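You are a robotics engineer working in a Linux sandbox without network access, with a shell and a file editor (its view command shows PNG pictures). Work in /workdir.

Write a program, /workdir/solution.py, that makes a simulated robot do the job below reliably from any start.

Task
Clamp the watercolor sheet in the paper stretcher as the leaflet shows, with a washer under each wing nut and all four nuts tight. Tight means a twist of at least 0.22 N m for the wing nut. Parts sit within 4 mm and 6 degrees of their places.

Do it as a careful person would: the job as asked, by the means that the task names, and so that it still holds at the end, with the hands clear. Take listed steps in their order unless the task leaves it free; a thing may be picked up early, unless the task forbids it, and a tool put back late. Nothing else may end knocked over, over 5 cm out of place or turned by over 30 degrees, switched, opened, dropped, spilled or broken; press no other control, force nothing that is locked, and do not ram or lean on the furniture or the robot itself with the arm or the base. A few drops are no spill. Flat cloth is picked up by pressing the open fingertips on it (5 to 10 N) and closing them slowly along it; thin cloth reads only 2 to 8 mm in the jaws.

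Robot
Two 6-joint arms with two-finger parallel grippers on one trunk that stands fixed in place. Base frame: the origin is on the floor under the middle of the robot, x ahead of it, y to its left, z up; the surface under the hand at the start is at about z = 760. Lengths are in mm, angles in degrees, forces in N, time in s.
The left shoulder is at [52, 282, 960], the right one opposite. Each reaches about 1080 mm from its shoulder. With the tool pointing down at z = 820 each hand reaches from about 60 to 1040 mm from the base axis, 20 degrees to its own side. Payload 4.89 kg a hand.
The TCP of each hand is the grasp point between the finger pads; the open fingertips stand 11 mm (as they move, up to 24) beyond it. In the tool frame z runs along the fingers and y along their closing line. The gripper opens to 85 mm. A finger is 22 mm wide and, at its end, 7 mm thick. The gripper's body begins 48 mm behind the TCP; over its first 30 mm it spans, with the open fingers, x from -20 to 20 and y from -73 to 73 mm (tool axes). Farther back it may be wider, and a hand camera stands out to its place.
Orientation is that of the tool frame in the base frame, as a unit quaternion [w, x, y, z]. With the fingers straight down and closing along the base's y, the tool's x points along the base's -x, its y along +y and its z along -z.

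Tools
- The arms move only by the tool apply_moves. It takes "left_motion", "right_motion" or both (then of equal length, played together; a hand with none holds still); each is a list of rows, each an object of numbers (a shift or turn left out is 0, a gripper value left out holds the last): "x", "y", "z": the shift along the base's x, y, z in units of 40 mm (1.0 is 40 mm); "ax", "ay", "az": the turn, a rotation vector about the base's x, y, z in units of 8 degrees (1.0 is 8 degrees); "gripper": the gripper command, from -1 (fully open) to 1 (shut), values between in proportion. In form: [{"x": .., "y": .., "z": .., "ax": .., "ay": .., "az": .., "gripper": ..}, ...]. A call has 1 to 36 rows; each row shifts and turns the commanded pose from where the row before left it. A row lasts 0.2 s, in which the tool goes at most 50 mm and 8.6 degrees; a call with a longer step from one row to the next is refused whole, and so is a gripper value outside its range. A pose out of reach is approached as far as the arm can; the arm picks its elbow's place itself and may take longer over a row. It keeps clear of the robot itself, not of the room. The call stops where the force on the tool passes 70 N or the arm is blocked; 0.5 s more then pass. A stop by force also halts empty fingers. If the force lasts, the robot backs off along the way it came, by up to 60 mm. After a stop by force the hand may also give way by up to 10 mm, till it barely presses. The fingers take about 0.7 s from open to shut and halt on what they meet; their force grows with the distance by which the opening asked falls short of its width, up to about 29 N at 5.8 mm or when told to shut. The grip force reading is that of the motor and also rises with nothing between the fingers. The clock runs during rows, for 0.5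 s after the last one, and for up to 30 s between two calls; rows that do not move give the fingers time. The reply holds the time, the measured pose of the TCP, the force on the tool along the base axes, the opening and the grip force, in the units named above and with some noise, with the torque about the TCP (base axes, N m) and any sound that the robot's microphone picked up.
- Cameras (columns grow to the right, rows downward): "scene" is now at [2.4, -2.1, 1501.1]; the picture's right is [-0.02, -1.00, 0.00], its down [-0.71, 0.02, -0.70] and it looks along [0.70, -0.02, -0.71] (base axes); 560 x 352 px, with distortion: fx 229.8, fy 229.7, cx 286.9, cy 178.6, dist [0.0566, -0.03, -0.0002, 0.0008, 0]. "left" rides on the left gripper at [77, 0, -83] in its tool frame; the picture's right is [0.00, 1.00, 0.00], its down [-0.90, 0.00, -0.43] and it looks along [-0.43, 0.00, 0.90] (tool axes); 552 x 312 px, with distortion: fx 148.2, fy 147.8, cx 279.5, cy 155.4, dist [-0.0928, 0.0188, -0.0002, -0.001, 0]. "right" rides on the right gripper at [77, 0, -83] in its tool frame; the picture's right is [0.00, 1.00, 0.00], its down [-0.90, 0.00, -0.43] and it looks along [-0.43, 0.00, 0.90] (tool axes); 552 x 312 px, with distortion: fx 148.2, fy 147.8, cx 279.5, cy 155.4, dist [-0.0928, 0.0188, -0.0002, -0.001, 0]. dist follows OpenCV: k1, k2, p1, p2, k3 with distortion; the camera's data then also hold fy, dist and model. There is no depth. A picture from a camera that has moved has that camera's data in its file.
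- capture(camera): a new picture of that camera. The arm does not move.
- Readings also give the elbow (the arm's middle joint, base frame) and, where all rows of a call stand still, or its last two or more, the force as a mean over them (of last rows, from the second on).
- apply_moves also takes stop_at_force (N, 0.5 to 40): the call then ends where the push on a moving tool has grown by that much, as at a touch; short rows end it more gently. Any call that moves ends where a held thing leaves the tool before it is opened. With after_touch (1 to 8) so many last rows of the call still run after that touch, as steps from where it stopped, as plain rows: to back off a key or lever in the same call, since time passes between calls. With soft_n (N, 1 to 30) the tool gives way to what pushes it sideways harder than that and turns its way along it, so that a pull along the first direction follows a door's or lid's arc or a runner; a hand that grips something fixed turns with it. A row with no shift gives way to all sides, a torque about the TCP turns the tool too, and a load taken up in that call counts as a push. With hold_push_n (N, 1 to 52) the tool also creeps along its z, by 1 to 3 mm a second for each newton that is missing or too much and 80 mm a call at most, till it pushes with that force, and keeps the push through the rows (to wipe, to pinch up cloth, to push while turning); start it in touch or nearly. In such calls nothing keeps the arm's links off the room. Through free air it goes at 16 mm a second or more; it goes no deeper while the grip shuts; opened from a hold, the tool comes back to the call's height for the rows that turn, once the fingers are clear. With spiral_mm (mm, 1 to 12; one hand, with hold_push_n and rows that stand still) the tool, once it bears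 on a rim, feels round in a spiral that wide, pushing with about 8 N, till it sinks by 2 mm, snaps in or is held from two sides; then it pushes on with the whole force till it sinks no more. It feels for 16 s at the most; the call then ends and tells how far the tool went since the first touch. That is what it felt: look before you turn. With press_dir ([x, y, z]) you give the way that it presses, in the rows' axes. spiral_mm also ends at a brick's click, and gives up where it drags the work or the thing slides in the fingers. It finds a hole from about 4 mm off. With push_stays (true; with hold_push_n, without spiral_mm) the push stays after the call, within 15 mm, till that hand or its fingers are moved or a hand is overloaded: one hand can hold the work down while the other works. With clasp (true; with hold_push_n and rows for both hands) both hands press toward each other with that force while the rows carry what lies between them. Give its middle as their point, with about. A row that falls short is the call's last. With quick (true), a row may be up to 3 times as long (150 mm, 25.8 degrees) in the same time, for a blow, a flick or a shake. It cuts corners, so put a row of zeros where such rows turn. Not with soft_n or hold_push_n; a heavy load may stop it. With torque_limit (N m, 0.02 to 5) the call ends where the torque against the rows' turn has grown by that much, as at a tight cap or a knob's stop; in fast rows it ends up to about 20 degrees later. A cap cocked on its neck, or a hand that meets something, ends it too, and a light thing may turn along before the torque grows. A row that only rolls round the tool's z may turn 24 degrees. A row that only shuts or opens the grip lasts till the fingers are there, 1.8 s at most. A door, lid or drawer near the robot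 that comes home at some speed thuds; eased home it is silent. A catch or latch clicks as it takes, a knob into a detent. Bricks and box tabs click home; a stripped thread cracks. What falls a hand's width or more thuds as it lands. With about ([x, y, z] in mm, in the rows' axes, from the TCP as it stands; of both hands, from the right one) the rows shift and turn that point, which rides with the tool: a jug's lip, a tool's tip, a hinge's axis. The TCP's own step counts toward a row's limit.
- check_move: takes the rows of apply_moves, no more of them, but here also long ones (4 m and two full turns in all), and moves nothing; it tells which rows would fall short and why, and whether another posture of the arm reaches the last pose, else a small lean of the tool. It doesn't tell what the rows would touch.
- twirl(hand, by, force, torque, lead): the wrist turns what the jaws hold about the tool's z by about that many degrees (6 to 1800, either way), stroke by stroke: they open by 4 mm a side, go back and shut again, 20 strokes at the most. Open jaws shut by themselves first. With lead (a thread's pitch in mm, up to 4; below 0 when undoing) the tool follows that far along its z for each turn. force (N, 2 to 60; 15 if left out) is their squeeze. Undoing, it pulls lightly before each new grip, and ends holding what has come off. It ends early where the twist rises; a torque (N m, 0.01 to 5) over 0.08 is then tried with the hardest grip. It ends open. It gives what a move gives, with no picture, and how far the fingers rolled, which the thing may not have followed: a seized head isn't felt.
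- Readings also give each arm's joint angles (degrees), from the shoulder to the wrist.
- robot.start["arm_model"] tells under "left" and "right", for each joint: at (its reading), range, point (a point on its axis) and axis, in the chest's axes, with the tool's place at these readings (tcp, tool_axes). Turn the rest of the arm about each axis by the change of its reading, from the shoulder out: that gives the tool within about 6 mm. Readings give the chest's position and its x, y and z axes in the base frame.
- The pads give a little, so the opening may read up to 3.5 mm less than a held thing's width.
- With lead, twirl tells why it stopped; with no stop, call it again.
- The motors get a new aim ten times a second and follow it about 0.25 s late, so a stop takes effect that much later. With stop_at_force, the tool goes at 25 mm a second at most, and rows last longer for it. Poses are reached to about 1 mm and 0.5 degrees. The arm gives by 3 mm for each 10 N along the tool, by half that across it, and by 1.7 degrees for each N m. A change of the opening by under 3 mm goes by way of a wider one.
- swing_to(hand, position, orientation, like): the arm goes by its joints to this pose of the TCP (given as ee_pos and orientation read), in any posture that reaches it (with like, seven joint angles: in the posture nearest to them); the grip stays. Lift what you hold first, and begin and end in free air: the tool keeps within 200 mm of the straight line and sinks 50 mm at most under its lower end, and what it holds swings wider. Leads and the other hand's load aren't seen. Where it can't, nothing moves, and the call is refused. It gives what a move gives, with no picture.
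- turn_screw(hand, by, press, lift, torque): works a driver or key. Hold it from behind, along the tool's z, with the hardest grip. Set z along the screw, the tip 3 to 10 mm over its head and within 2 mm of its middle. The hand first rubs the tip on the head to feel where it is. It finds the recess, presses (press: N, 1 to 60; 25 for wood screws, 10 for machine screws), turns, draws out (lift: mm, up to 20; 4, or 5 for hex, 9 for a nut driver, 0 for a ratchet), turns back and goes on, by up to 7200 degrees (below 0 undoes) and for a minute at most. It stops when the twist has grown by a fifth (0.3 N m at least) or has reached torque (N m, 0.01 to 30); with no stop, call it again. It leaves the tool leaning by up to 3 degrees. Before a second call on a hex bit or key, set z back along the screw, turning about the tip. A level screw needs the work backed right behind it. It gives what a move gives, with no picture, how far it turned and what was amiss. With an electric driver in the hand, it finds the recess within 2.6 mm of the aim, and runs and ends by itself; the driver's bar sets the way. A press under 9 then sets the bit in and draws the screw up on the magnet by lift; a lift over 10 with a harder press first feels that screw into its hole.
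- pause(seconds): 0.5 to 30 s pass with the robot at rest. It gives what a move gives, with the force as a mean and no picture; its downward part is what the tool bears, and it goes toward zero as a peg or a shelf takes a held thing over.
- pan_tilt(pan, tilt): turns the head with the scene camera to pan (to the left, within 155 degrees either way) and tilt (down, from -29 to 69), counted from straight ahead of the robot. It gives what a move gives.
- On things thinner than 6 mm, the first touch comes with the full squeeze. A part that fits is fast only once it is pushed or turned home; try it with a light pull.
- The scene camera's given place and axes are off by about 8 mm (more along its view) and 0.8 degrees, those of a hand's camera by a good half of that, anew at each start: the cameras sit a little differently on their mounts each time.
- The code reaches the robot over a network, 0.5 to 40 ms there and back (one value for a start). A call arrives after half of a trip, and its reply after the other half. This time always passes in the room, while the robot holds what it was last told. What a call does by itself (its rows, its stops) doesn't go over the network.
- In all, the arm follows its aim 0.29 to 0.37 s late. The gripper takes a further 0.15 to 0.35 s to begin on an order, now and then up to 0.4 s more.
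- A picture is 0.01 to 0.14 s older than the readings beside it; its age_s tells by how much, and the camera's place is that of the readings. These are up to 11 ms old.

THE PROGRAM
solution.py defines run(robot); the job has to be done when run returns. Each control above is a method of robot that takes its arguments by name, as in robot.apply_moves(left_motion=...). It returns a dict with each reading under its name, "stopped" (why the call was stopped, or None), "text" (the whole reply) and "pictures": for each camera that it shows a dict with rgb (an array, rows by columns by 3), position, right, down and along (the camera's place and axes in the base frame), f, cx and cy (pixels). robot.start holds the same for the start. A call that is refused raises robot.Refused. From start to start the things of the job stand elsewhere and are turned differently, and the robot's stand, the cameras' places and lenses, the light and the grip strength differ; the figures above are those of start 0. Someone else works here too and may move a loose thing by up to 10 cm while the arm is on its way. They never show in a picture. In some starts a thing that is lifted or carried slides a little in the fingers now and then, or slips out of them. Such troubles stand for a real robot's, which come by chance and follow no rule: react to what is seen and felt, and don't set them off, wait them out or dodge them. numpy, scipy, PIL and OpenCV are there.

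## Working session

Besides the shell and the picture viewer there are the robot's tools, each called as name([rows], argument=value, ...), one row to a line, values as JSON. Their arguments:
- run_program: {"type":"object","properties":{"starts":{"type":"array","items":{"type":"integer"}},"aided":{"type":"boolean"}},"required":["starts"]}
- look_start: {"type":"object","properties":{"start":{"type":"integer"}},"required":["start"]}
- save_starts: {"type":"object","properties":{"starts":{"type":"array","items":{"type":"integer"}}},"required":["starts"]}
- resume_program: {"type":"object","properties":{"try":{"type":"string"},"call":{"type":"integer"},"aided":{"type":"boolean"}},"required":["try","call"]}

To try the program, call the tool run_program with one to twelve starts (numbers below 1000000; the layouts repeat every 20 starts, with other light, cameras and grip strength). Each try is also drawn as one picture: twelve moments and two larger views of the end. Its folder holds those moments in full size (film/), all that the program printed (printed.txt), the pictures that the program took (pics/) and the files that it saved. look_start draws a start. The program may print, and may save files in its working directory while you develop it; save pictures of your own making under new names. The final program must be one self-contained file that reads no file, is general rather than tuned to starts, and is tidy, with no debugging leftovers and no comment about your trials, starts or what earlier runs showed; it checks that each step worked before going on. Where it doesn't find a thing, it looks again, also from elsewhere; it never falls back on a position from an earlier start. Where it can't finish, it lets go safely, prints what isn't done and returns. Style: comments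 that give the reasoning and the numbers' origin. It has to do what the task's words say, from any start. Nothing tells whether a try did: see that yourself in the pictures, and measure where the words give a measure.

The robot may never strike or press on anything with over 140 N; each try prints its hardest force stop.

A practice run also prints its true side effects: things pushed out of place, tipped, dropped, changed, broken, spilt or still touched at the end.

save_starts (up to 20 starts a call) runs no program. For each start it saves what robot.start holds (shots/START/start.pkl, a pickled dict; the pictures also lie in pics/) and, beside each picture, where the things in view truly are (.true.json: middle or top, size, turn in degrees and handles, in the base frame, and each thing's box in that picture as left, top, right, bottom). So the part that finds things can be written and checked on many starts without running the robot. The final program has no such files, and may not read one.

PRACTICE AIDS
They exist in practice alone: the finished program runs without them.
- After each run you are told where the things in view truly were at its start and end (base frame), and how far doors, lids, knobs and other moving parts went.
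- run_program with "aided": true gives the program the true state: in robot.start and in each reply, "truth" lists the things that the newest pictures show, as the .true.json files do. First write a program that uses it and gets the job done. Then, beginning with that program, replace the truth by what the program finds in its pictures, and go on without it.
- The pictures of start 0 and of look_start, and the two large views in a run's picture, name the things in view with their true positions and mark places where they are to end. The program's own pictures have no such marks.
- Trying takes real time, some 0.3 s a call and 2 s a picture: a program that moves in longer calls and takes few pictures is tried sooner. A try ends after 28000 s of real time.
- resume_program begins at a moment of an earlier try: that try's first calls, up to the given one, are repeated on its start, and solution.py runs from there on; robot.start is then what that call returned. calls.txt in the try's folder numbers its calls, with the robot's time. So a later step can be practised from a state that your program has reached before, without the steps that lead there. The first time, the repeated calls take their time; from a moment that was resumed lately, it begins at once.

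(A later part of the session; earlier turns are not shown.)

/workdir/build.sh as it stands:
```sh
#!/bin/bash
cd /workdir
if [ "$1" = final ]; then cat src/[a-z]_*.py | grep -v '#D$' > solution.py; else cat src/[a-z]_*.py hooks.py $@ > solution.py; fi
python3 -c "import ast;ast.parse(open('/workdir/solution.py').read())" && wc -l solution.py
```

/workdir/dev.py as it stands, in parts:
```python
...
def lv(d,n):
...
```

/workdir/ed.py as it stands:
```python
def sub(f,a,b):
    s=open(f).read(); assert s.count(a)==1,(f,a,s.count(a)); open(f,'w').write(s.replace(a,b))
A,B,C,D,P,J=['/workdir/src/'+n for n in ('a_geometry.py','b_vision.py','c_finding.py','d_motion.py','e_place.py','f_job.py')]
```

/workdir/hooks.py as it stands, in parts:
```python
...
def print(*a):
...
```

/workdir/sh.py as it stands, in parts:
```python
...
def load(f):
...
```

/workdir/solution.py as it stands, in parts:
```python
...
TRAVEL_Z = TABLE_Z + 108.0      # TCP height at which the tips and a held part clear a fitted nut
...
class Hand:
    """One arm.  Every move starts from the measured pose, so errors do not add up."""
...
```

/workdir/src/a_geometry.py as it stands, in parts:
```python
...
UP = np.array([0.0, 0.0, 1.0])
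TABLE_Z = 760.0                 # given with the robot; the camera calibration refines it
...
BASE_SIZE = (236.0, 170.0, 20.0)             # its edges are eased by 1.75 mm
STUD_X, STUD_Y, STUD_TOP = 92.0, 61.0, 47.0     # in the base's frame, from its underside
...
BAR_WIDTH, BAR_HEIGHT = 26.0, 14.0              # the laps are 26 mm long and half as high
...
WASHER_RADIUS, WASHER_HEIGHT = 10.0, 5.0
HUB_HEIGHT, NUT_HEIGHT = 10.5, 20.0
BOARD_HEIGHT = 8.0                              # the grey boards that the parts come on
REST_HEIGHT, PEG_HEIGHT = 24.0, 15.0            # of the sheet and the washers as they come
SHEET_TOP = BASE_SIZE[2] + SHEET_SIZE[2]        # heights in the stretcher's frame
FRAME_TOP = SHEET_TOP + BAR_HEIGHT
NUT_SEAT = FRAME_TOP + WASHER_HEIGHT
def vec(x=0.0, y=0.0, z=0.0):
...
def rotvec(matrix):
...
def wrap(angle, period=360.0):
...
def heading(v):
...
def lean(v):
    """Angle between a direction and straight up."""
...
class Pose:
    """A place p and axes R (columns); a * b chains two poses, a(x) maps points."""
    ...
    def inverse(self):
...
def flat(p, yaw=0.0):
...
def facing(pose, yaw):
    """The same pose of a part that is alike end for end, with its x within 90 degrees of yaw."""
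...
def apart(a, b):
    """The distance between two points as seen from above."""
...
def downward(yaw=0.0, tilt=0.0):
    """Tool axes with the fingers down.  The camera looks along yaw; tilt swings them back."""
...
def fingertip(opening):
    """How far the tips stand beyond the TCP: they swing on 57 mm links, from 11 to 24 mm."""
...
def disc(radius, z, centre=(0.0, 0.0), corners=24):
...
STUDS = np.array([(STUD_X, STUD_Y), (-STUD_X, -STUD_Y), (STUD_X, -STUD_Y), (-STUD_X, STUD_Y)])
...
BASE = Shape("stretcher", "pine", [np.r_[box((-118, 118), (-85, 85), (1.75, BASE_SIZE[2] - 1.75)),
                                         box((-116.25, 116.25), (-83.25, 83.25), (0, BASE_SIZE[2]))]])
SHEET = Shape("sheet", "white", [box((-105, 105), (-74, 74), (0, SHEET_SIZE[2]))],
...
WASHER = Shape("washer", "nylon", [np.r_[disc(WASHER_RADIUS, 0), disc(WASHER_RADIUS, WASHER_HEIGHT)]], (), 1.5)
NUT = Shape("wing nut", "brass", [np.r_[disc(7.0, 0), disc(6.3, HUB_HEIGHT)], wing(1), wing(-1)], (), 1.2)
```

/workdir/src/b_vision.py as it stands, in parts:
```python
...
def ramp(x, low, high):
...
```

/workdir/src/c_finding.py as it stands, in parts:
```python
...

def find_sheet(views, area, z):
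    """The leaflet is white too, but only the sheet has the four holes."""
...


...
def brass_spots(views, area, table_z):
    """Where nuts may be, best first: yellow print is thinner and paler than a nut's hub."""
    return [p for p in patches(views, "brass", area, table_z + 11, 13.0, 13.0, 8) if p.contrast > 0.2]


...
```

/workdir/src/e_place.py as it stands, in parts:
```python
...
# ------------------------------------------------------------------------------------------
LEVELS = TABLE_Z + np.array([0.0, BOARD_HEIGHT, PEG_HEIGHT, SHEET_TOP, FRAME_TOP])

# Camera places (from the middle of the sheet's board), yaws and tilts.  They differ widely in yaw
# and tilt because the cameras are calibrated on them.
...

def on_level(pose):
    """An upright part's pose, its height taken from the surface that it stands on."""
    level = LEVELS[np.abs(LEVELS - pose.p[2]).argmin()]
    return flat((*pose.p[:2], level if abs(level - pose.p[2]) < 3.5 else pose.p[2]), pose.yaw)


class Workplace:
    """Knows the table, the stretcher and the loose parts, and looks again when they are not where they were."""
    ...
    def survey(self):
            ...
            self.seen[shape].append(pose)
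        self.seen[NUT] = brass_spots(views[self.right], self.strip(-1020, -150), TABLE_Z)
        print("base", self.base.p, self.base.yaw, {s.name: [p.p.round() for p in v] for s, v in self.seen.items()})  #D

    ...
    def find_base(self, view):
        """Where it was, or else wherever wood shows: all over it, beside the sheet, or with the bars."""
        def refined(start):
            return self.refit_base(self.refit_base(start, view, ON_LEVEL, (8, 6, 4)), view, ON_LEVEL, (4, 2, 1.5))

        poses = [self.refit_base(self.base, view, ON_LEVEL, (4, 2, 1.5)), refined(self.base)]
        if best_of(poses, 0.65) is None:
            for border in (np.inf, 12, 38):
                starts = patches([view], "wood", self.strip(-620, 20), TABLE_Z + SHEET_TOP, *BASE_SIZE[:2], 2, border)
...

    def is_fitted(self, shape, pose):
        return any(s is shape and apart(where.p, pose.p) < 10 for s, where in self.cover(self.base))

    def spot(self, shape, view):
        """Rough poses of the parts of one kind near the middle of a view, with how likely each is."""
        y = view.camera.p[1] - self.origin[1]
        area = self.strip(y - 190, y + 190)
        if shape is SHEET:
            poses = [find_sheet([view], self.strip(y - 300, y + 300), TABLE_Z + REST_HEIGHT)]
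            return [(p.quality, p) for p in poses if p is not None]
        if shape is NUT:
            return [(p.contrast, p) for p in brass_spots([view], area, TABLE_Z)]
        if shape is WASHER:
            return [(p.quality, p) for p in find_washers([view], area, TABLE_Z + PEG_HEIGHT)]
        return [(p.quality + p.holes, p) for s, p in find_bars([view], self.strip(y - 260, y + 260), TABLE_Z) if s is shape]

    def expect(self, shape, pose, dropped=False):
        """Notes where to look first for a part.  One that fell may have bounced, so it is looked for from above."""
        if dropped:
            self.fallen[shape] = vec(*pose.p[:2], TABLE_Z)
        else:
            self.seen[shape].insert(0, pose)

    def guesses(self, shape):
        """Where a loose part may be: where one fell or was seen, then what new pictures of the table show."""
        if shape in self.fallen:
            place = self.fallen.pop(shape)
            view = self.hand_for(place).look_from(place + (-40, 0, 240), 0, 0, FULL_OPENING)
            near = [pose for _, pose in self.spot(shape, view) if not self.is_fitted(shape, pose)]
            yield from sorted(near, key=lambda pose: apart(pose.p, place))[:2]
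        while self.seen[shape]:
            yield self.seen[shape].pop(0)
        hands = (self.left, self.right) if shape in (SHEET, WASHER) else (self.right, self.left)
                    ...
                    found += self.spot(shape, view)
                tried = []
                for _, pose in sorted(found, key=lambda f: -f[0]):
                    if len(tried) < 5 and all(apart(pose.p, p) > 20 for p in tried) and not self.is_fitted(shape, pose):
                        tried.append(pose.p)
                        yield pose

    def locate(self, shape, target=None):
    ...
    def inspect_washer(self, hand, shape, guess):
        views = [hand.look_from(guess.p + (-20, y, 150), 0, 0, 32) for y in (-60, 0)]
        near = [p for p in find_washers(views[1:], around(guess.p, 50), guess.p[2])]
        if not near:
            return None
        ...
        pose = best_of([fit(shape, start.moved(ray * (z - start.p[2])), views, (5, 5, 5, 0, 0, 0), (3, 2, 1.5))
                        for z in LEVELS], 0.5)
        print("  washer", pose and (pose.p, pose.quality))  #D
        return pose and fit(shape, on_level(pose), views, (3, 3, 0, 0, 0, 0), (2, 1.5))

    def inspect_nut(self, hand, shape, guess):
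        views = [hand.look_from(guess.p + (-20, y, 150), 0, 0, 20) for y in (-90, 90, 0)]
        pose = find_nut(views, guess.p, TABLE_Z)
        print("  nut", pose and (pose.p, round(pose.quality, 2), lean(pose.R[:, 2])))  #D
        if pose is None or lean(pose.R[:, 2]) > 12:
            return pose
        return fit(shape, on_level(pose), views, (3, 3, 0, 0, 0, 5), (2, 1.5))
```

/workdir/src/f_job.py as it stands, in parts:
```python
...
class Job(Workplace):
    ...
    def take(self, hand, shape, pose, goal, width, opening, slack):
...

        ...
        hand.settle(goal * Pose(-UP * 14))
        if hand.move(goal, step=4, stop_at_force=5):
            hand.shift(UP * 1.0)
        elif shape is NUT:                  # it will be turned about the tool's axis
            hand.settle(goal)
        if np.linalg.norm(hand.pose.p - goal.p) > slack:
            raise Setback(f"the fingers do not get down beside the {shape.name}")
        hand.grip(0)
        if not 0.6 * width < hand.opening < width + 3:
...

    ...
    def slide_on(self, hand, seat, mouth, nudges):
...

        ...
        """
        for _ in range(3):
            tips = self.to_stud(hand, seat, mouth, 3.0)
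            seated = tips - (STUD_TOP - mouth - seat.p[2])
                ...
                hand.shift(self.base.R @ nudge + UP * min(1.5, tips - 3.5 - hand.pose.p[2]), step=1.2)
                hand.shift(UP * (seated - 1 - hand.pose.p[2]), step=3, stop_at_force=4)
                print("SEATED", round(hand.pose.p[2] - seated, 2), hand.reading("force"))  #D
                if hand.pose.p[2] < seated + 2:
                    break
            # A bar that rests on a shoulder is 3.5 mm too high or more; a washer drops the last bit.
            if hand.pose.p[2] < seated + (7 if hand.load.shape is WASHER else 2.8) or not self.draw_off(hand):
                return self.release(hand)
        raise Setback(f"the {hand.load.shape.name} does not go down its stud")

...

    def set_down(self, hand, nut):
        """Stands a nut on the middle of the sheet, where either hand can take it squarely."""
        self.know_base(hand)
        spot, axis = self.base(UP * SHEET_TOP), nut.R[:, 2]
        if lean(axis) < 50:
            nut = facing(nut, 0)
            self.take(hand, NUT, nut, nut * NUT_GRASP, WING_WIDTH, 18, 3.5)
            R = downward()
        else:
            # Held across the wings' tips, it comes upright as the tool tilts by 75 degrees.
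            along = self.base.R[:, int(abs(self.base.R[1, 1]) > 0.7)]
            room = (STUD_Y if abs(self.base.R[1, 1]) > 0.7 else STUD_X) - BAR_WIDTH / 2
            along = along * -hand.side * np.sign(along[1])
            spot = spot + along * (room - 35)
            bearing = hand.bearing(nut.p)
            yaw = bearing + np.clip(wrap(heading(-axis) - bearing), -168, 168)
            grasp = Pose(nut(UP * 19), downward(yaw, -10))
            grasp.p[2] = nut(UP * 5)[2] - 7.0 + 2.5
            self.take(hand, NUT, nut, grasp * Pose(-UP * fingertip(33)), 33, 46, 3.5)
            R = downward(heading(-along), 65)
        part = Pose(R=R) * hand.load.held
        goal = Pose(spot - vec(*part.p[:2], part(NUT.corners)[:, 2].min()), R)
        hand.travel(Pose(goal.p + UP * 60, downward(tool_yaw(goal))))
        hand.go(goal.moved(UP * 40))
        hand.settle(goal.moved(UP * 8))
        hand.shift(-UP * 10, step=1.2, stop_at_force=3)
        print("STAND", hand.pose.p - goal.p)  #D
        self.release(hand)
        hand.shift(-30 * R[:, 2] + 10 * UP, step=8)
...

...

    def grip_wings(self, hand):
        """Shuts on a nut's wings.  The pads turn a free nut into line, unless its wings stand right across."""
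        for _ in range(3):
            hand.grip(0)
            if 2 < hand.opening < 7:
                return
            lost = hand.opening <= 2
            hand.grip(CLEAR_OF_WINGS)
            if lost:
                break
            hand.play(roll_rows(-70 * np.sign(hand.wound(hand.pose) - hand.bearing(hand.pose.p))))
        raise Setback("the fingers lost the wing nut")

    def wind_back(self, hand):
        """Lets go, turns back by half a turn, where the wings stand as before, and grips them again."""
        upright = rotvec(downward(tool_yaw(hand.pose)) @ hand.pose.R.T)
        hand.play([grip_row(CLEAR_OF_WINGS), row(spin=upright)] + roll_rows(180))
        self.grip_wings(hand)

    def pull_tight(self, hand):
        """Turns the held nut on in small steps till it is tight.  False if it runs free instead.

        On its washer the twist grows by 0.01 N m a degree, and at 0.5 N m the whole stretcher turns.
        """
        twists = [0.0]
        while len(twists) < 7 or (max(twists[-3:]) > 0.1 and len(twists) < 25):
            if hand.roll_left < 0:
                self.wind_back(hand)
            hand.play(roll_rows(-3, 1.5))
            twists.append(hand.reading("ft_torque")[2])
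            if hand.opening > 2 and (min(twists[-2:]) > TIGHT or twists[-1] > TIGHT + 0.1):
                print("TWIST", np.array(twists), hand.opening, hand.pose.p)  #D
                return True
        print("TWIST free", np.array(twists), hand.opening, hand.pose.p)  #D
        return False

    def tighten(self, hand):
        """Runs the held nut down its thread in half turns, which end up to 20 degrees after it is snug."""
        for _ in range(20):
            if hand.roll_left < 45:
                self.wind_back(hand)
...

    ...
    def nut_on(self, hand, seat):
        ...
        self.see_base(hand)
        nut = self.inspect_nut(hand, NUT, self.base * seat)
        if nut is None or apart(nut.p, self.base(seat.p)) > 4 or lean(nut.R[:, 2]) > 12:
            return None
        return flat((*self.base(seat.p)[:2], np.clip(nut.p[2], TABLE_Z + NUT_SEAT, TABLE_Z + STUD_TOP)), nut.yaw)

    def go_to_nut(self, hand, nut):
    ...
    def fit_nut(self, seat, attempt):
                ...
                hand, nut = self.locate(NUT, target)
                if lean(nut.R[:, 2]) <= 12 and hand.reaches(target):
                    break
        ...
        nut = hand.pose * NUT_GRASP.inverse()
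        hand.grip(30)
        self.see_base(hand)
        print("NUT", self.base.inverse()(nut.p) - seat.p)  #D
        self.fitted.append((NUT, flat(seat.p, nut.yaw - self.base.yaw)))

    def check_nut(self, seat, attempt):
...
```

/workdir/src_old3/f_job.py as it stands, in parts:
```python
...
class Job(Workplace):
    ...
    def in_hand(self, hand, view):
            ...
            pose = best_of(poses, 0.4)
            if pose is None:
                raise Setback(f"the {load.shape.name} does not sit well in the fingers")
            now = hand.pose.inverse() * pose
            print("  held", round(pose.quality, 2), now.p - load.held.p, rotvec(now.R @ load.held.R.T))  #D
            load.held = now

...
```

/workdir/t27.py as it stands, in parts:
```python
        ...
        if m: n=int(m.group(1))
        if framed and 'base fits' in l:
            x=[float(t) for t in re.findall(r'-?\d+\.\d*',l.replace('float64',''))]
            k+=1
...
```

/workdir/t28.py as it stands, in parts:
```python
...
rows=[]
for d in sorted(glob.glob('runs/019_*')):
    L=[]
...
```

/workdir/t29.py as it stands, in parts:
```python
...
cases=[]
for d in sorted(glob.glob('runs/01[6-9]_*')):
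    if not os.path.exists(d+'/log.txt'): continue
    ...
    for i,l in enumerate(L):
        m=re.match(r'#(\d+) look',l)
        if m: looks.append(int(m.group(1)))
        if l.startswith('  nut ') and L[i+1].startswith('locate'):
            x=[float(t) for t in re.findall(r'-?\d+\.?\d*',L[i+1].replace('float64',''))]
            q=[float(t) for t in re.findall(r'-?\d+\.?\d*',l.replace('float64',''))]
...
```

View /workdir/v/a.png

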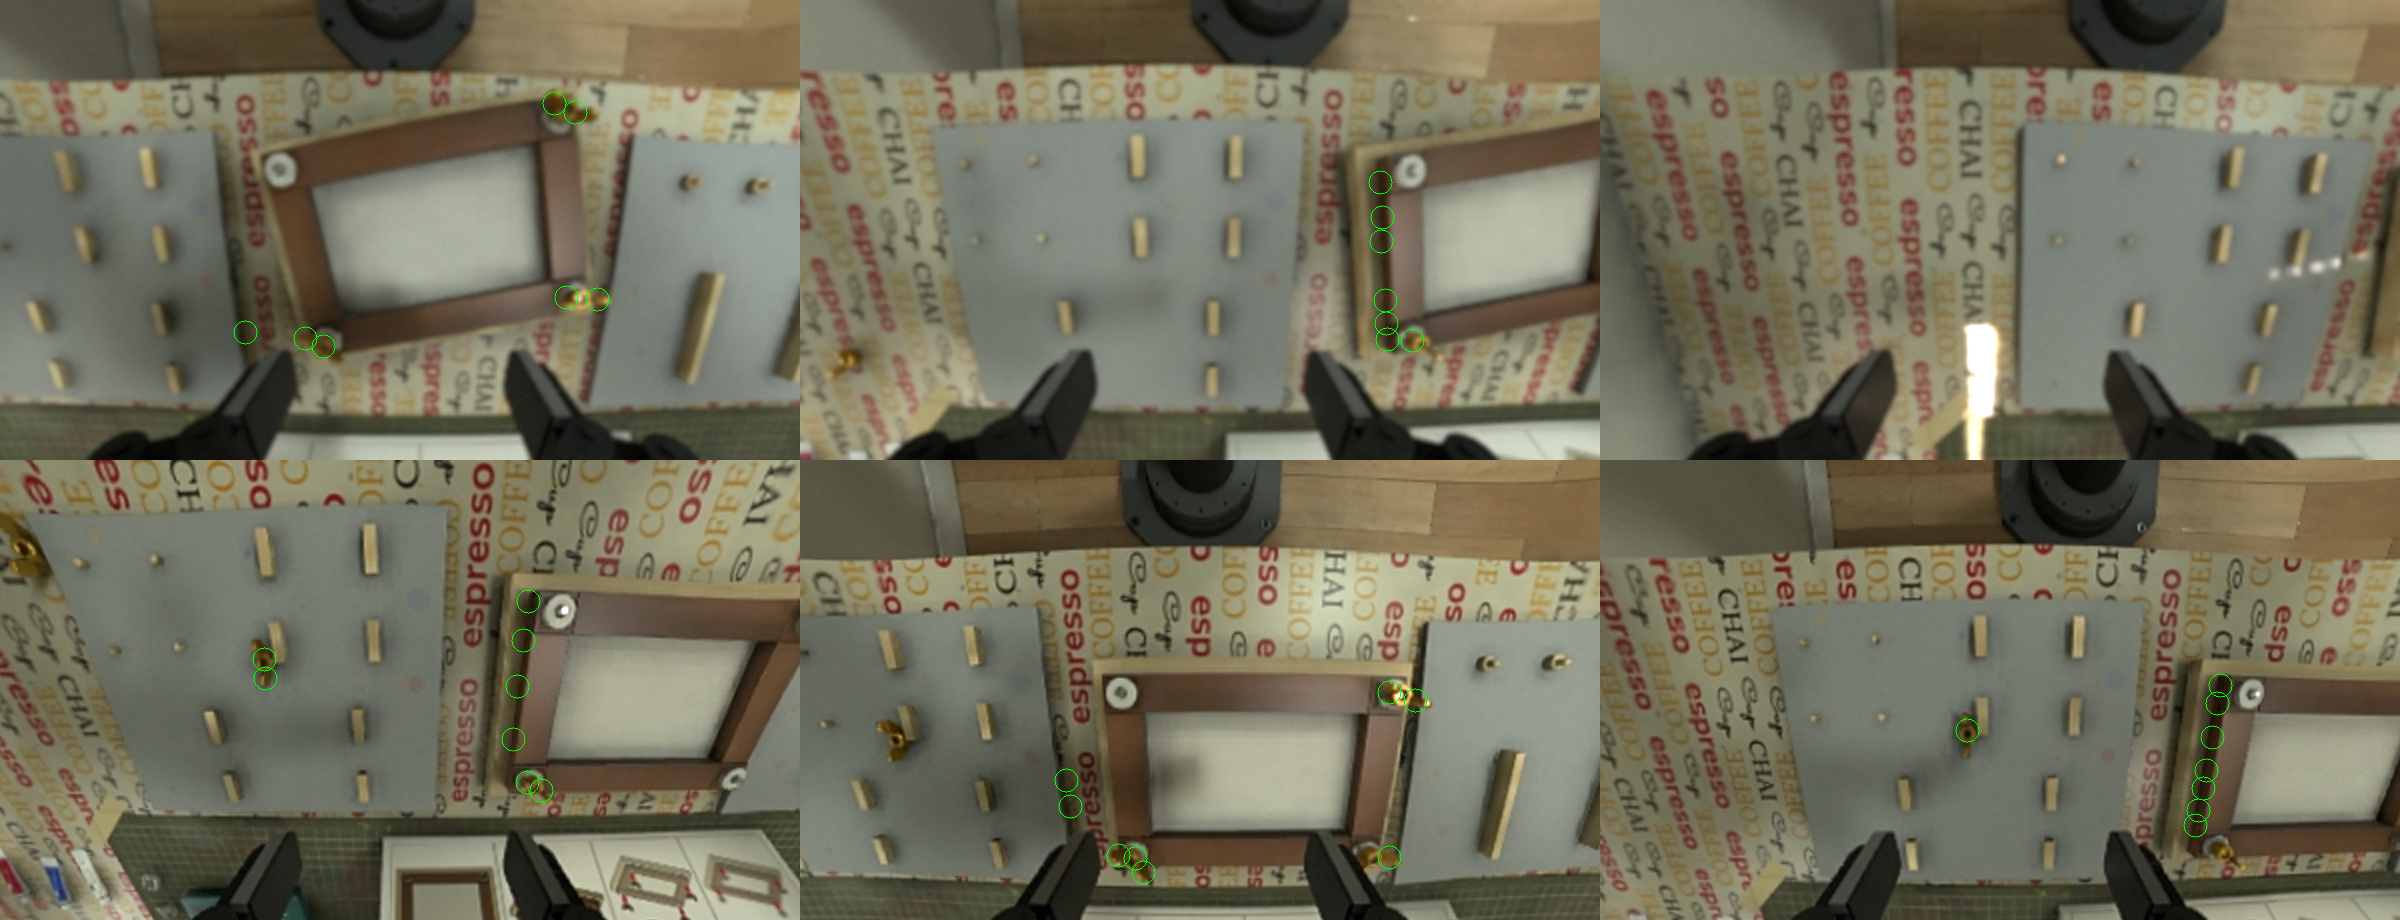

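```bash
cd /workdir && awk '/^DEPTH/{k=$2; printf "\n%s:",k} /^SEATED/{printf " %s",$2}' runs/019_start1*/log.txt | grep -v "^wing" | sort | awk -F: '{a[$1]=a[$1] " |" $2}END{for(k in a)print k, a[k]}'
```

```text
  |
washer  | 0.1 | 0.5 | 0.6 | 0.6 | 0.8 | 0.81 | 0.9 | 0.9 | 0.9 | 0.9 | 0.9 | 0.9 | 1.0 | 1.0 | 1.0 | 1.0 | 1.1 | 1.1 | 1.1 | 1.2 | 1.2 | 1.2 | 1.2 | 1.2 | 1.29 | 1.3 | 1.3 | 1.4 | 1.4 | 1.4 | 1.5 | 1.5 | 1.6 | 1.79 | 1.8 | 1.89 | 1.9 | 1.9 | 1.9 | 2.1 2.3 2.2 | 2.2 2.2 2.1 | 2.2 2.3 2.2 | 2.3 2.2 2.4 | 2.6 2.8 2.9 | 2.7 2.7 2.5 | 2.9 2.8 2.6 | 4.4 1.8 | 8.5 8.5 1.5 | 8.5 8.7 7.9
short  | -0.04 | -0.18 | -0.23 | -0.41 | -0.53 | -0.84 | -1.15 | -1.19 | 0.66 | 0.71 | 0.71 | 0.85 | 0.92 | 1.1 | 1.7 | 12.41 0.31 | 13.16 0.46 | 14.37 13.67 10.57 0.37 | 15.6 -0.6 | 19.97 19.37 20.27 17.47 | 2.07 1.77 | 2.2 1.8 | 4.33 1.73 | 5.66 3.16 0.46 | 6.3 6.1 5.5 4.2 | 6.82 5.92 7.92 3.02 | 6.9 6.5 5.9 5.5 | 9.71 0.51
long  | -0.32 | -0.46 | -0.51 | 0.0 | 0.38 | 0.46 | 0.63 | 1.07 | 1.31 | 11.03 5.53 1.03 | 12.74 13.74 12.84 7.84 | 13.56 14.26 12.06 10.96 | 14.4 9.8 4.1 4.0 | 15.67 15.67 15.57 15.97 | 2.06 1.36 | 2.4 2.8 2.4 2.6 | 2.72 0.92 | 2.85 1.55 | 4.02 3.92 3.42 4.62 | 4.59 1.69 | 5.03 5.83 3.63 1.93 | 5.88 6.18 1.68 | 6.32 6.52 5.82 7.22 | 6.4 6.0 0.9 | 6.68 8.88 8.78 6.98 | 7.25 -0.35 | 7.53 7.13 7.03 7.33 | 7.73 7.93 9.73 0.33 | 9.18 4.18 2.48 0.68 | 9.42 4.42 1.42 | 9.54 9.54 -0.36
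```

```bash
cd /workdir && python3 - <<'E'
from ed import *
# ---- finding
sub(C,'''13.0, 13.0, 8) if p.contrast > 0.2]''','''13.0, 13.0, 16) if p.contrast > 0.2]''')
# ---- place
sub(P,'''LEVELS = TABLE_Z + np.array([0.0, BOARD_HEIGHT, PEG_HEIGHT, SHEET_TOP, FRAME_TOP])

''','''TABLE_LEVELS = TABLE_Z + np.array([0.0, BOARD_HEIGHT, PEG_HEIGHT])     # what a small part may lie on
STRETCHER_LEVELS = TABLE_Z + np.array([SHEET_TOP, FRAME_TOP])

''')
sub(P,'''def on_level(pose):
    """An upright part's pose, its height taken from the surface that it stands on."""
    level = LEVELS[np.abs(LEVELS - pose.p[2]).argmin()]
    return flat((*pose.p[:2], level if abs(level - pose.p[2]) < 3.5 else pose.p[2]), pose.yaw)


''','')
sub(P,'''        self.seen[NUT] = brass_spots(views[self.right], self.strip(-1020, -150), TABLE_Z)
''','''        self.seen[NUT] = distinct(brass_spots(views[self.right], self.strip(-1020, -150), TABLE_Z))[:5]
''')
sub(C,'''def find_sheet(''','''def distinct(poses):
    """The poses without those that repeat an earlier one, as a nut's wing does its hub."""
    kept = []
    for pose in poses:
        if all(apart(pose.p, other.p) > 20 for other in kept):
            kept.append(pose)
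    return kept


def find_sheet(''')
sub(P,'''        def refined(start):
            return self.refit_base(self.refit_base(start, view, ON_LEVEL, (8, 6, 4)), view, ON_LEVEL, (4, 2, 1.5))

        poses = [self.refit_base(self.base, view, ON_LEVEL, (4, 2, 1.5)), refined(self.base)]
        if best_of(poses, 0.65) is None:
''','''        def refined(start, far=True):
            start = self.refit_base(start, view, ON_LEVEL, (8, 6, 4)) if far else start
            pose = self.refit_base(start, view, ON_LEVEL, (4, 2, 1.5))
            rim = view.project(outline(BASE, pose, view)[0])
            pose.quality *= ramp(sample(view.clear, rim[None]).mean(), 0.3, 0.7)     # one edge alone proves nothing
            return pose

        poses = [refined(self.base, far=False), refined(self.base)]
        if best_of(poses, 0.6) is None:
''')
sub(P,'''    def is_fitted(self, shape, pose):
        return any(s is shape and apart(where.p, pose.p) < 10 for s, where in self.cover(self.base))

    def spot(self, shape, view):
        """Rough poses of the parts of one kind near the middle of a view, with how likely each is."""
        y = view.camera.p[1] - self.origin[1]
        area = self.strip(y - 190, y + 190)
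        if shape is SHEET:
            poses = [find_sheet([view], self.strip(y - 300, y + 300), TABLE_Z + REST_HEIGHT)]
            return [(p.quality, p) for p in poses if p is not None]
        if shape is NUT:
            return [(p.contrast, p) for p in brass_spots([view], area, TABLE_Z)]
        if shape is WASHER:
            return [(p.quality, p) for p in find_washers([view], area, TABLE_Z + PEG_HEIGHT)]
        return [(p.quality + p.holes, p) for s, p in find_bars([view], self.strip(y - 260, y + 260), TABLE_Z) if s is shape]
''','''    def is_fitted(self, shape, pose):
        """A nut on any stud may be fast there, so it never counts as loose."""
        if shape is NUT:
            return any(apart(self.base((*stud, 0)), pose.p) < 6 for stud in STUDS)
        return any(s is shape and apart(where.p, pose.p) < 10 for s, where in self.cover(self.base))

    def levels(self, place):
        on_stretcher = (np.abs(self.base.inverse()(place)[:2]) < np.divide(BASE_SIZE[:2], 2)).all()
        return STRETCHER_LEVELS if on_stretcher else TABLE_LEVELS

    def on_level(self, pose):
        """An upright part's pose, its height taken from the surface that it stands on."""
        level = min(self.levels(pose.p), key=lambda z: abs(z - pose.p[2]))
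        return flat((*pose.p[:2], level if abs(level - pose.p[2]) < 4.5 else pose.p[2]), pose.yaw)

    def spot(self, shape, view):
        """Rough poses of the parts of one kind in a view, with how likely each is to be a loose one."""
        y = view.camera.p[1] - self.origin[1]
        area = self.strip(y - 280, y + 280)
        if shape is SHEET:
            found = [(p.quality, p) for p in [find_sheet([view], area, TABLE_Z + REST_HEIGHT)] if p is not None]
        elif shape is NUT:
            found = [(p.contrast, p) for p in brass_spots([view], area, TABLE_Z)]
        elif shape is WASHER:
            found = [(p.quality, p) for p in find_washers([view], area, TABLE_Z + PEG_HEIGHT)]
        else:
            found = [(p.quality + p.holes, p) for s, p in find_bars([view], area, TABLE_Z) if s is shape]
        fitted = np.zeros(view.rgb.shape[:2], np.uint8)
        for other, where in self.cover(self.base)[1:]:          # all but the sheet
            fitted |= view.paint(other.solids, where, 4)
        return [(score * (1 - 0.7 * sample(fitted, view.project(p.p)[None, None]).item()), p) for score, p in found]
''')
sub(P,'''            near = [pose for _, pose in self.spot(shape, view) if not self.is_fitted(shape, pose)]
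            yield from sorted(near, key=lambda pose: apart(pose.p, place))[:2]
''','''            yield from self.likeliest(shape, [(score - apart(p.p, place) / 400, p) for score, p in self.spot(shape, view)], 2)
''')
sub(P,'''                tried = []
                for _, pose in sorted(found, key=lambda f: -f[0]):
                    if len(tried) < 5 and all(apart(pose.p, p) > 20 for p in tried) and not self.is_fitted(shape, pose):
                        tried.append(pose.p)
                        yield pose
''','''                yield from self.likeliest(shape, found, 4)

    def likeliest(self, shape, found, count):
        return distinct(p for _, p in sorted(found, key=lambda f: -f[0]) if not self.is_fitted(shape, p))[:count]
''')
sub(P,'''                        for z in LEVELS], 0.5)''','''                        for z in self.levels(start.p)], 0.5)''')
sub(P,'''fit(shape, on_level(pose), views, (3, 3, 0, 0, 0, 0)''','''fit(shape, self.on_level(pose), views, (3, 3, 0, 0, 0, 0)''')
sub(P,'''        near = [p for p in find_washers(views[1:], around(guess.p, 50), guess.p[2])]
''','''        near = find_washers(views[1:], around(guess.p, 50), guess.p[2])
''')
sub(P,'''    def inspect_nut(self, hand, shape, guess):
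        views = [hand.look_from(guess.p + (-20, y, 150), 0, 0, 20) for y in (-90, 90, 0)]
''','''    def nut_views(self, hand, place):
        return [hand.look_from(place + (-20, y, 150), 0, 0, 20) for y in (-90, 90, 0)]

    def inspect_nut(self, hand, shape, guess):
        views = self.nut_views(hand, guess.p)
''')
sub(P,'''        if pose is None or lean(pose.R[:, 2]) > 12:
            return pose
        return fit(shape, on_level(pose), views, (3, 3, 0, 0, 0, 5), (2, 1.5))''','''        if pose is None:
            return None
        upright = fit_nut([self.on_level(pose)], views, 1, (3, 3, 0, 0, 0, 5))
        return upright if lean(pose.R[:, 2]) < 8 or upright.quality > pose.quality - 0.04 else pose''')
# ---- job
sub(J,'''        if hand.move(goal, step=4, stop_at_force=5):
            hand.shift(UP * 1.0)
        elif shape is NUT:''','''        if hand.move(goal, step=4, stop_at_force=5):
            hand.shift(UP * 1.0)
            if lean(-goal.R[:, 2]) > 15 and opening > width + 8:     # the lower finger has met the table
                hand.grip(width + 4)
                if hand.move(goal, step=2, stop_at_force=5):
                    hand.shift(UP * 1.0)
        elif shape is NUT:''')
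sub(J,'''        for _ in range(3):
            tips = self.to_stud(hand, seat, mouth, 3.0)''','''        # A bar on a lap's shoulder is 3.5 mm too high or more; a washer may drop the last bit.
        slack = 4.5 if hand.load.shape is WASHER else 2.5
        for _ in range(3):
            tips = self.to_stud(hand, seat, mouth, 3.0)''')
sub(J,'''step=3, stop_at_force=4)
                print("SEATED"''','''step=3, stop_at_force=10)
                print("SEATED"''')
sub(J,'''                if hand.pose.p[2] < seated + 2:
                    break
            # A bar that rests on a shoulder is 3.5 mm too high or more; a washer drops the last bit.
            if hand.pose.p[2] < seated + (7 if hand.load.shape is WASHER else 2.8) or not self.draw_off(hand):
                return self.release(hand)
''','''                if hand.pose.p[2] < seated + slack:
                    return self.release(hand)
            if not self.draw_off(hand):
                return self.release(hand)
''')
s=open(J).read()
i=s.index('    def set_down('); j=s.index('        part = Pose(R=R) * hand.load.held')
s=s[:i]+'''    def set_down(self, hand, nut):
        """Stands a nut on the sheet inside the frame, where either hand can take it squarely."""
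        self.know_base(hand)
        spot, axis = self.base(UP * SHEET_TOP), nut.R[:, 2]
        if lean(axis) < 35:
            nut = facing(nut, 0)
            self.take(hand, NUT, nut, nut * NUT_GRASP, WING_WIDTH, 18, 3.5)
            R = downward()
        else:
            # Taken from above, it comes upright as the tool tilts; the tilt raises the camera's side.
            bearing = hand.bearing(nut.p)
            yaw = bearing + np.clip(wrap(heading(-axis) - bearing), -168, 168)
            if abs(nut.R[2, 1]) < 0.6:      # tipped onto one wing: by the other
                corners = nut(NUT.corners)
                grasp = Pose(corners[corners[:, 2].argsort()[-6:]].mean(0) - UP * 7, downward(yaw))
                self.take(hand, NUT, nut, grasp * Pose(-UP * fingertip(WING_WIDTH)), WING_WIDTH, 18, 3.5)
                tilt = min(lean(axis), 65)
            else:                           # on its side: across the wings' tips, 2.5 mm over what the hub lies on
                grasp = Pose(nut(UP * 19), downward(yaw, -10))
                grasp.p[2] = max(nut(UP * 5)[2] - HUB_RADIUS, TABLE_Z) + 2.5
                self.take(hand, NUT, nut, grasp * Pose(-UP * fingertip(33)), 33, 46, 3.5)
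                tilt = 65
            # The tilted hand needs room, so the nut goes to the far end of the frame's opening.
            k = int(abs(self.base.R[1, 1]) > 0.7)
            along = self.base.R[:, k] * -hand.side * np.sign(self.base.R[1, k])
            spot = spot + along * (STUDS[0, k] - BAR_WIDTH / 2 - 35)
            R = downward(heading(-along), tilt)
'''+s[j:]
i=s.index('    def grip_wings('); j=s.index('    def tighten(')
s=s[:i]+'''    def grip_wings(self, hand):
        """Shuts on a nut's wings.  The pads turn a free nut into line, unless its wings stand right across."""
        for _ in range(4):
            hand.grip(0)
            width = hand.opening
            if 2 < width < 7:
                return
            hand.grip(CLEAR_OF_WINGS)
            if width <= 2:
                break
            if abs(width - 2 * HUB_RADIUS) < 2:
                hand.shift(UP * 2.5)
            else:
                hand.play(roll_rows(-70 * np.sign(hand.wound(hand.pose) - hand.bearing(hand.pose.p))))
        raise Setback("the fingers lost the wing nut")

    def wind_back(self, hand):
        """Lets go, turns back by half a turn, where the wings stand as before, and grips them again.

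        The arm springs down by about 1.5 mm when its push is let off, so it is raised by as much.
        """
        upright = rotvec(downward(tool_yaw(hand.pose)) @ hand.pose.R.T)
        hand.play([grip_row(CLEAR_OF_WINGS), row(UP * 1.5, upright)] + roll_rows(180))
        self.grip_wings(hand)

    def pull_tight(self, hand):
        """Turns the held nut on in small steps till it is tight.  False if it runs free instead.

        On its washer the twist grows by 0.01 N m a degree, and at 0.5 N m the whole stretcher turns.
        """
        twists = [0.0]
        while len(twists) < 8 or (max(twists[-3:]) > 0.1 and len(twists) < 26):
            twists.append(hand.reading("ft_torque")[2])
            if hand.opening > 2 and (min(twists[-2:]) > TIGHT or twists[-1] > TIGHT + 0.1):
                print("TWIST", np.array(twists), hand.opening, hand.pose.p)  #D
                return True
            if hand.roll_left < 0:
                self.wind_back(hand)
            hand.play(roll_rows(-3, 1.5))
        print("TWIST free", np.array(twists), hand.opening, hand.pose.p)  #D
        return False

'''+s[j:]
open(J,'w').write(s)
sub(J,'''        nut = self.inspect_nut(hand, NUT, self.base * seat)
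        if nut is None or apart(nut.p, self.base(seat.p)) > 4 or lean(nut.R[:, 2]) > 12:
            return None
        return flat((*self.base(seat.p)[:2], np.clip(nut.p[2], TABLE_Z + NUT_SEAT, TABLE_Z + STUD_TOP)), nut.yaw)
''','''        place = self.base(seat.p)
        starts = [flat(place + UP * 3, yaw) for yaw in range(0, 180, 12)]
        nut = fit_nut(starts, self.nut_views(hand, place), 3, (2, 2, 3, 0, 0, 20))
        print("nut on", nut.p - place, round(nut.quality, 2))  #D
        if nut.quality < 0.33 or apart(nut.p, place) > 4:
            return None
        return flat((*place[:2], np.clip(nut.p[2], place[2], TABLE_Z + STUD_TOP)), nut.yaw)
''')
sub(J,'''                if lean(nut.R[:, 2]) <= 12 and hand.reaches(target):''','''                if lean(nut.R[:, 2]) < 8 and hand.reaches(target):''')
sub(J,'''        hand.grip(30)
        self.see_base(hand)
''','''        hand.grip(30)
        if nut.p[2] > target[2] + 5:
            raise Unfinished("a wing nut binds before it is down on its washer")
        self.see_base(hand)
''')
sub(A,'HUB_HEIGHT, NUT_HEIGHT = 10.5, 20.0','HUB_RADIUS, HUB_HEIGHT = 7.0, 10.5')
sub(A,'disc(7.0, 0), disc(6.3','disc(HUB_RADIUS, 0), disc(6.3')
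E
grep -n "NUT_HEIGHT\|on_level\|LEVELS" src/*.py
cat > t30.py <<'E'
from dev import *
import re
# nut_on on occupied and empty studs
for d in sorted(glob.glob('runs/019_*')):
    L=open(d+'/log.txt').read().split('\n'); looks=[]; base=None
    for i,l in enumerate(L):
        m=re.match(r'#(\d+) look',l)
        if m: looks.append(int(m.group(1)))
        if 'base fits' in l: x=[float(t) for t in re.findall(r'-?\d+\.\d*',l.replace('float64',''))]; base=flat((x[0],x[1],760),x[2])
        if l.startswith('  nut ') and not L[i+1].startswith('locate'):
            V=[lv(d[5:],n) for n in looks[-3:]]
            place=min((base((*s,NUT_SEAT)) for s in STUDS),key=lambda p:apart(p,V[2].camera.p+(25,0,0)))
            nut=fit_nut([flat(place+UP*3,y) for y in range(0,180,12)],V,3,(2,2,3,0,0,20))
            print(d[5:],looks[-1],l[:8],nut.p-place,round(nut.quality,2))
E
python3 t30.py
```

```text
src/e_place.py:6:TABLE_LEVELS = TABLE_Z + np.array([0.0, BOARD_HEIGHT, PEG_HEIGHT])     # what a small part may lie on
src/e_place.py:7:STRETCHER_LEVELS = TABLE_Z + np.array([SHEET_TOP, FRAME_TOP])
src/e_place.py:144:        return STRETCHER_LEVELS if on_stretcher else TABLE_LEVELS
src/e_place.py:146:    def on_level(self, pose):
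src/e_place.py:236:        return pose and fit(shape, self.on_level(pose), views, (3, 3, 0, 0, 0, 0), (2, 1.5))
src/e_place.py:247:        upright = fit_nut([self.on_level(pose)], views, 1, (3, 3, 0, 0, 0, 5))
019_start101 443   nut (a [ 0.81 -0.96  1.  ] 0.65
019_start103 549   nut No [-0.24  0.54  2.03] 0.02
019_start104 632   nut No [-0.42  1.38  1.67] 0.03
019_start104 725   nut (a [-0.92  1.01  3.31] 0.57
019_start105 422   nut (a [ 0.48 -0.18  4.14] 0.66
019_start106 303   nut No [-0.04 -0.25  3.5 ] 0.0
019_start106 373   nut (a [0.89 0.82 4.85] 0.5
019_start108 398   nut (a [-0.12  0.93  3.73] 0.65
019_start108 439   nut (a [-0.49 -0.09  2.23] 0.63
019_start116 526   nut No [0. 0. 3.] -0.0
019_start116 554   nut No [ 0.02 -0.03  3.06] 0.0
019_start116 581   nut No [0.22 1.71 2.34] 0.01
019_start117 447   nut No [ 0.04 -0.64  3.17] 0.01
019_start117 579   nut No [-0.08  0.12  2.87] 0.0
019_start117 645   nut No [0.8  0.47 2.94] 0.5
019_start117 710   nut No [0.79 0.38 2.2 ] 0.53
019_start117 747   nut (a [0.61 0.71 3.16] 0.51
```

```bash
cd /workdir && sed -i 's/if nut.quality < 0.33 or/if nut.quality < 0.25 or/' src/f_job.py && cat > t31.py <<'E'
from dev import *
import re
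cases=[]
for d in sorted(glob.glob('runs/01[6-9]_*')):
    if not os.path.exists(d+'/log.txt'): continue
    L=open(d+'/log.txt').read().split('\n'); looks=[]
    for i,l in enumerate(L):
        m=re.match(r'#(\d+) look',l)
        if m: looks.append(int(m.group(1)))
        if l.startswith('  nut (') and L[i+1].startswith('locate'):
            x=[float(t) for t in re.findall(r'-?\d+\.?\d*',L[i+1].replace('float64',''))]
            q=[float(t) for t in re.findall(r'-?\d+\.?\d*',l.replace('float64',''))]
            if q[4]<30: cases.append((d[5:],looks[-3:],x[:3],q))
out=[]
for d,ns,g,q in cases:
    V=[lv(d,n) for n in ns]
    p=find_nut(V,vec(*g),760)
    z=min((760,768,780.8,794.8),key=lambda z:abs(z-p.p[2]))
    u=fit_nut([flat((*p.p[:2],z),p.yaw)],V,1,(3,3,0,0,0,5))
    out.append((round(lean(p.R[:,2]),1),round(p.p[2]-z,1),round(u.quality-p.quality,3)))
print(' '.join('%s/%s/%s'%o for o in sorted(out)))
E
timeout 570 python3 t31.py
```

```text
0.1/-0.2/0.003 0.3/-0.3/0.02 0.4/-0.1/-0.009 0.4/0.3/-0.014 0.5/-0.1/0.008 0.6/-1.1/0.05 0.6/-0.7/-0.012 0.6/-0.3/-0.01 0.6/-0.0/-0.001 0.7/0.5/-0.015 0.8/-0.3/0.004 0.8/-0.1/-0.012 0.8/-0.1/0.008 0.8/0.2/-0.013 0.9/0.9/-0.045 1.0/0.2/-0.017 1.1/-1.1/-0.003 1.1/-0.6/-0.007 1.1/-0.2/0.007 1.1/-0.0/0.006 1.1/0.9/-0.047 1.2/-0.4/-0.008 1.2/-0.1/0.012 1.2/0.8/-0.009 1.3/-0.8/0.014 1.3/-0.4/-0.016 1.3/-0.2/-0.015 1.4/-0.6/-0.007 1.4/-0.4/-0.012 1.4/-0.3/-0.007 1.4/-0.1/-0.004 1.4/0.0/0.001 1.5/-0.3/-0.001 1.5/0.2/-0.011 1.5/0.4/-0.007 1.6/-0.6/-0.002 1.6/-0.3/0.011 1.7/-0.2/0.002 1.8/-1.1/-0.042 1.8/0.1/-0.007 1.8/5.5/-0.216 1.9/-1.2/-0.057 1.9/0.1/-0.017 2.0/0.1/-0.016 2.0/0.3/-0.007 2.0/0.3/0.005 2.1/-0.4/-0.013 2.1/-0.1/-0.016 2.1/-0.0/-0.005 2.2/5.1/-0.156 2.3/0.9/-0.05 2.4/-0.9/0.009 2.4/-0.4/0.0 2.5/-1.3/0.018 2.6/-0.6/-0.018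 2.6/-0.1/-0.003 2.6/0.0/-0.025 2.7/-0.5/-0.003 2.7/-0.3/-0.003 2.8/-1.9/-0.043 2.8/-0.5/0.015 3.1/-0.5/-0.023 3.1/0.0/0.018 3.1/0.1/-0.02 3.2/-0.3/-0.006 3.3/-1.0/0.003 3.4/-0.5/0.003 3.5/-1.6/-0.01 3.7/-0.8/0.02 3.8/0.4/0.008 3.9/-0.5/-0.005 4.2/-0.3/-0.024 5.2/-0.2/-0.017 5.4/-0.6/0.041 6.5/0.3/-0.003 8.2/-2.5/0.019 11.6/-0.4/0.01 13.2/-1.4/0.048 25.7/2.8/-0.286
```

```bash
cd /workdir && python3 - <<'E'
from ed import *
sub(P,'''        upright = fit_nut([self.on_level(pose)], views, 1, (3, 3, 0, 0, 0, 5))
        return upright if lean(pose.R[:, 2]) < 8 or upright.quality > pose.quality - 0.04 else pose''',
'''        # A free fit's lean is unsure by 10 degrees, so the nut stands unless that fits clearly worse.
        upright = fit_nut([self.on_level(pose)], views, 1, (3, 3, 0, 0, 0, 5))
        return upright if upright.quality > pose.quality - 0.08 else pose''')
E
cat > drop.py <<'E'


# ---- development only: forced drops
_rng, _plan, _count = [None], {}, {}
def _setup(robot):
    _rng[0] = np.random.default_rng(int(abs(robot.start["left_ee_pos"][0] * 1000 + robot.start["right_ee_pos"][1] * 77 + robot.start["pictures"]["scene"]["f"] * 999)))
    r = _rng[0]
    _plan.update({"washer": {int(r.integers(0, 2)), int(r.integers(3, 5))}, "wing nut": {int(r.integers(0, 4))}, ("short bar", "long bar")[int(r.integers(0, 2))]: {int(r.integers(0, 2))}})
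_travel = Hand.travel
def _droptravel(self, goal, opening=None):
    if self.load and not hasattr(self.load, "counted"):
        self.load.counted = True
        name = self.load.shape.name; n = _count.get(name, 0); _count[name] = n + 1
        if n in _plan.get(name, ()):
            f = float(np.clip(_rng[0].uniform(-0.1, 1.0), 0, 1)); here = self.pose
            p = here.p + (goal.p - here.p) * f
            if f > 0: _travel(self, Pose((p[0], p[1], TRAVEL_Z), downward(tool_yaw(here))))
            print("SETBACK forced drop of", name, "at", round(f, 2), self.pose.p)
            self.play([grip_row(self.load.opening)]); self.play([row(UP * 40)]); self.grip(0)
            raise Setback("slipped")
    return _travel(self, goal, opening)
Hand.travel = _droptravel
_run2 = run
def run(robot):
    _setup(robot); _run2(robot)
E
./build.sh drop.py && python3 -c "
exec(open('solution.py').read().split('# ---- development hooks')[0]); print('ok')"
```

```text
1666 solution.py
ok
```

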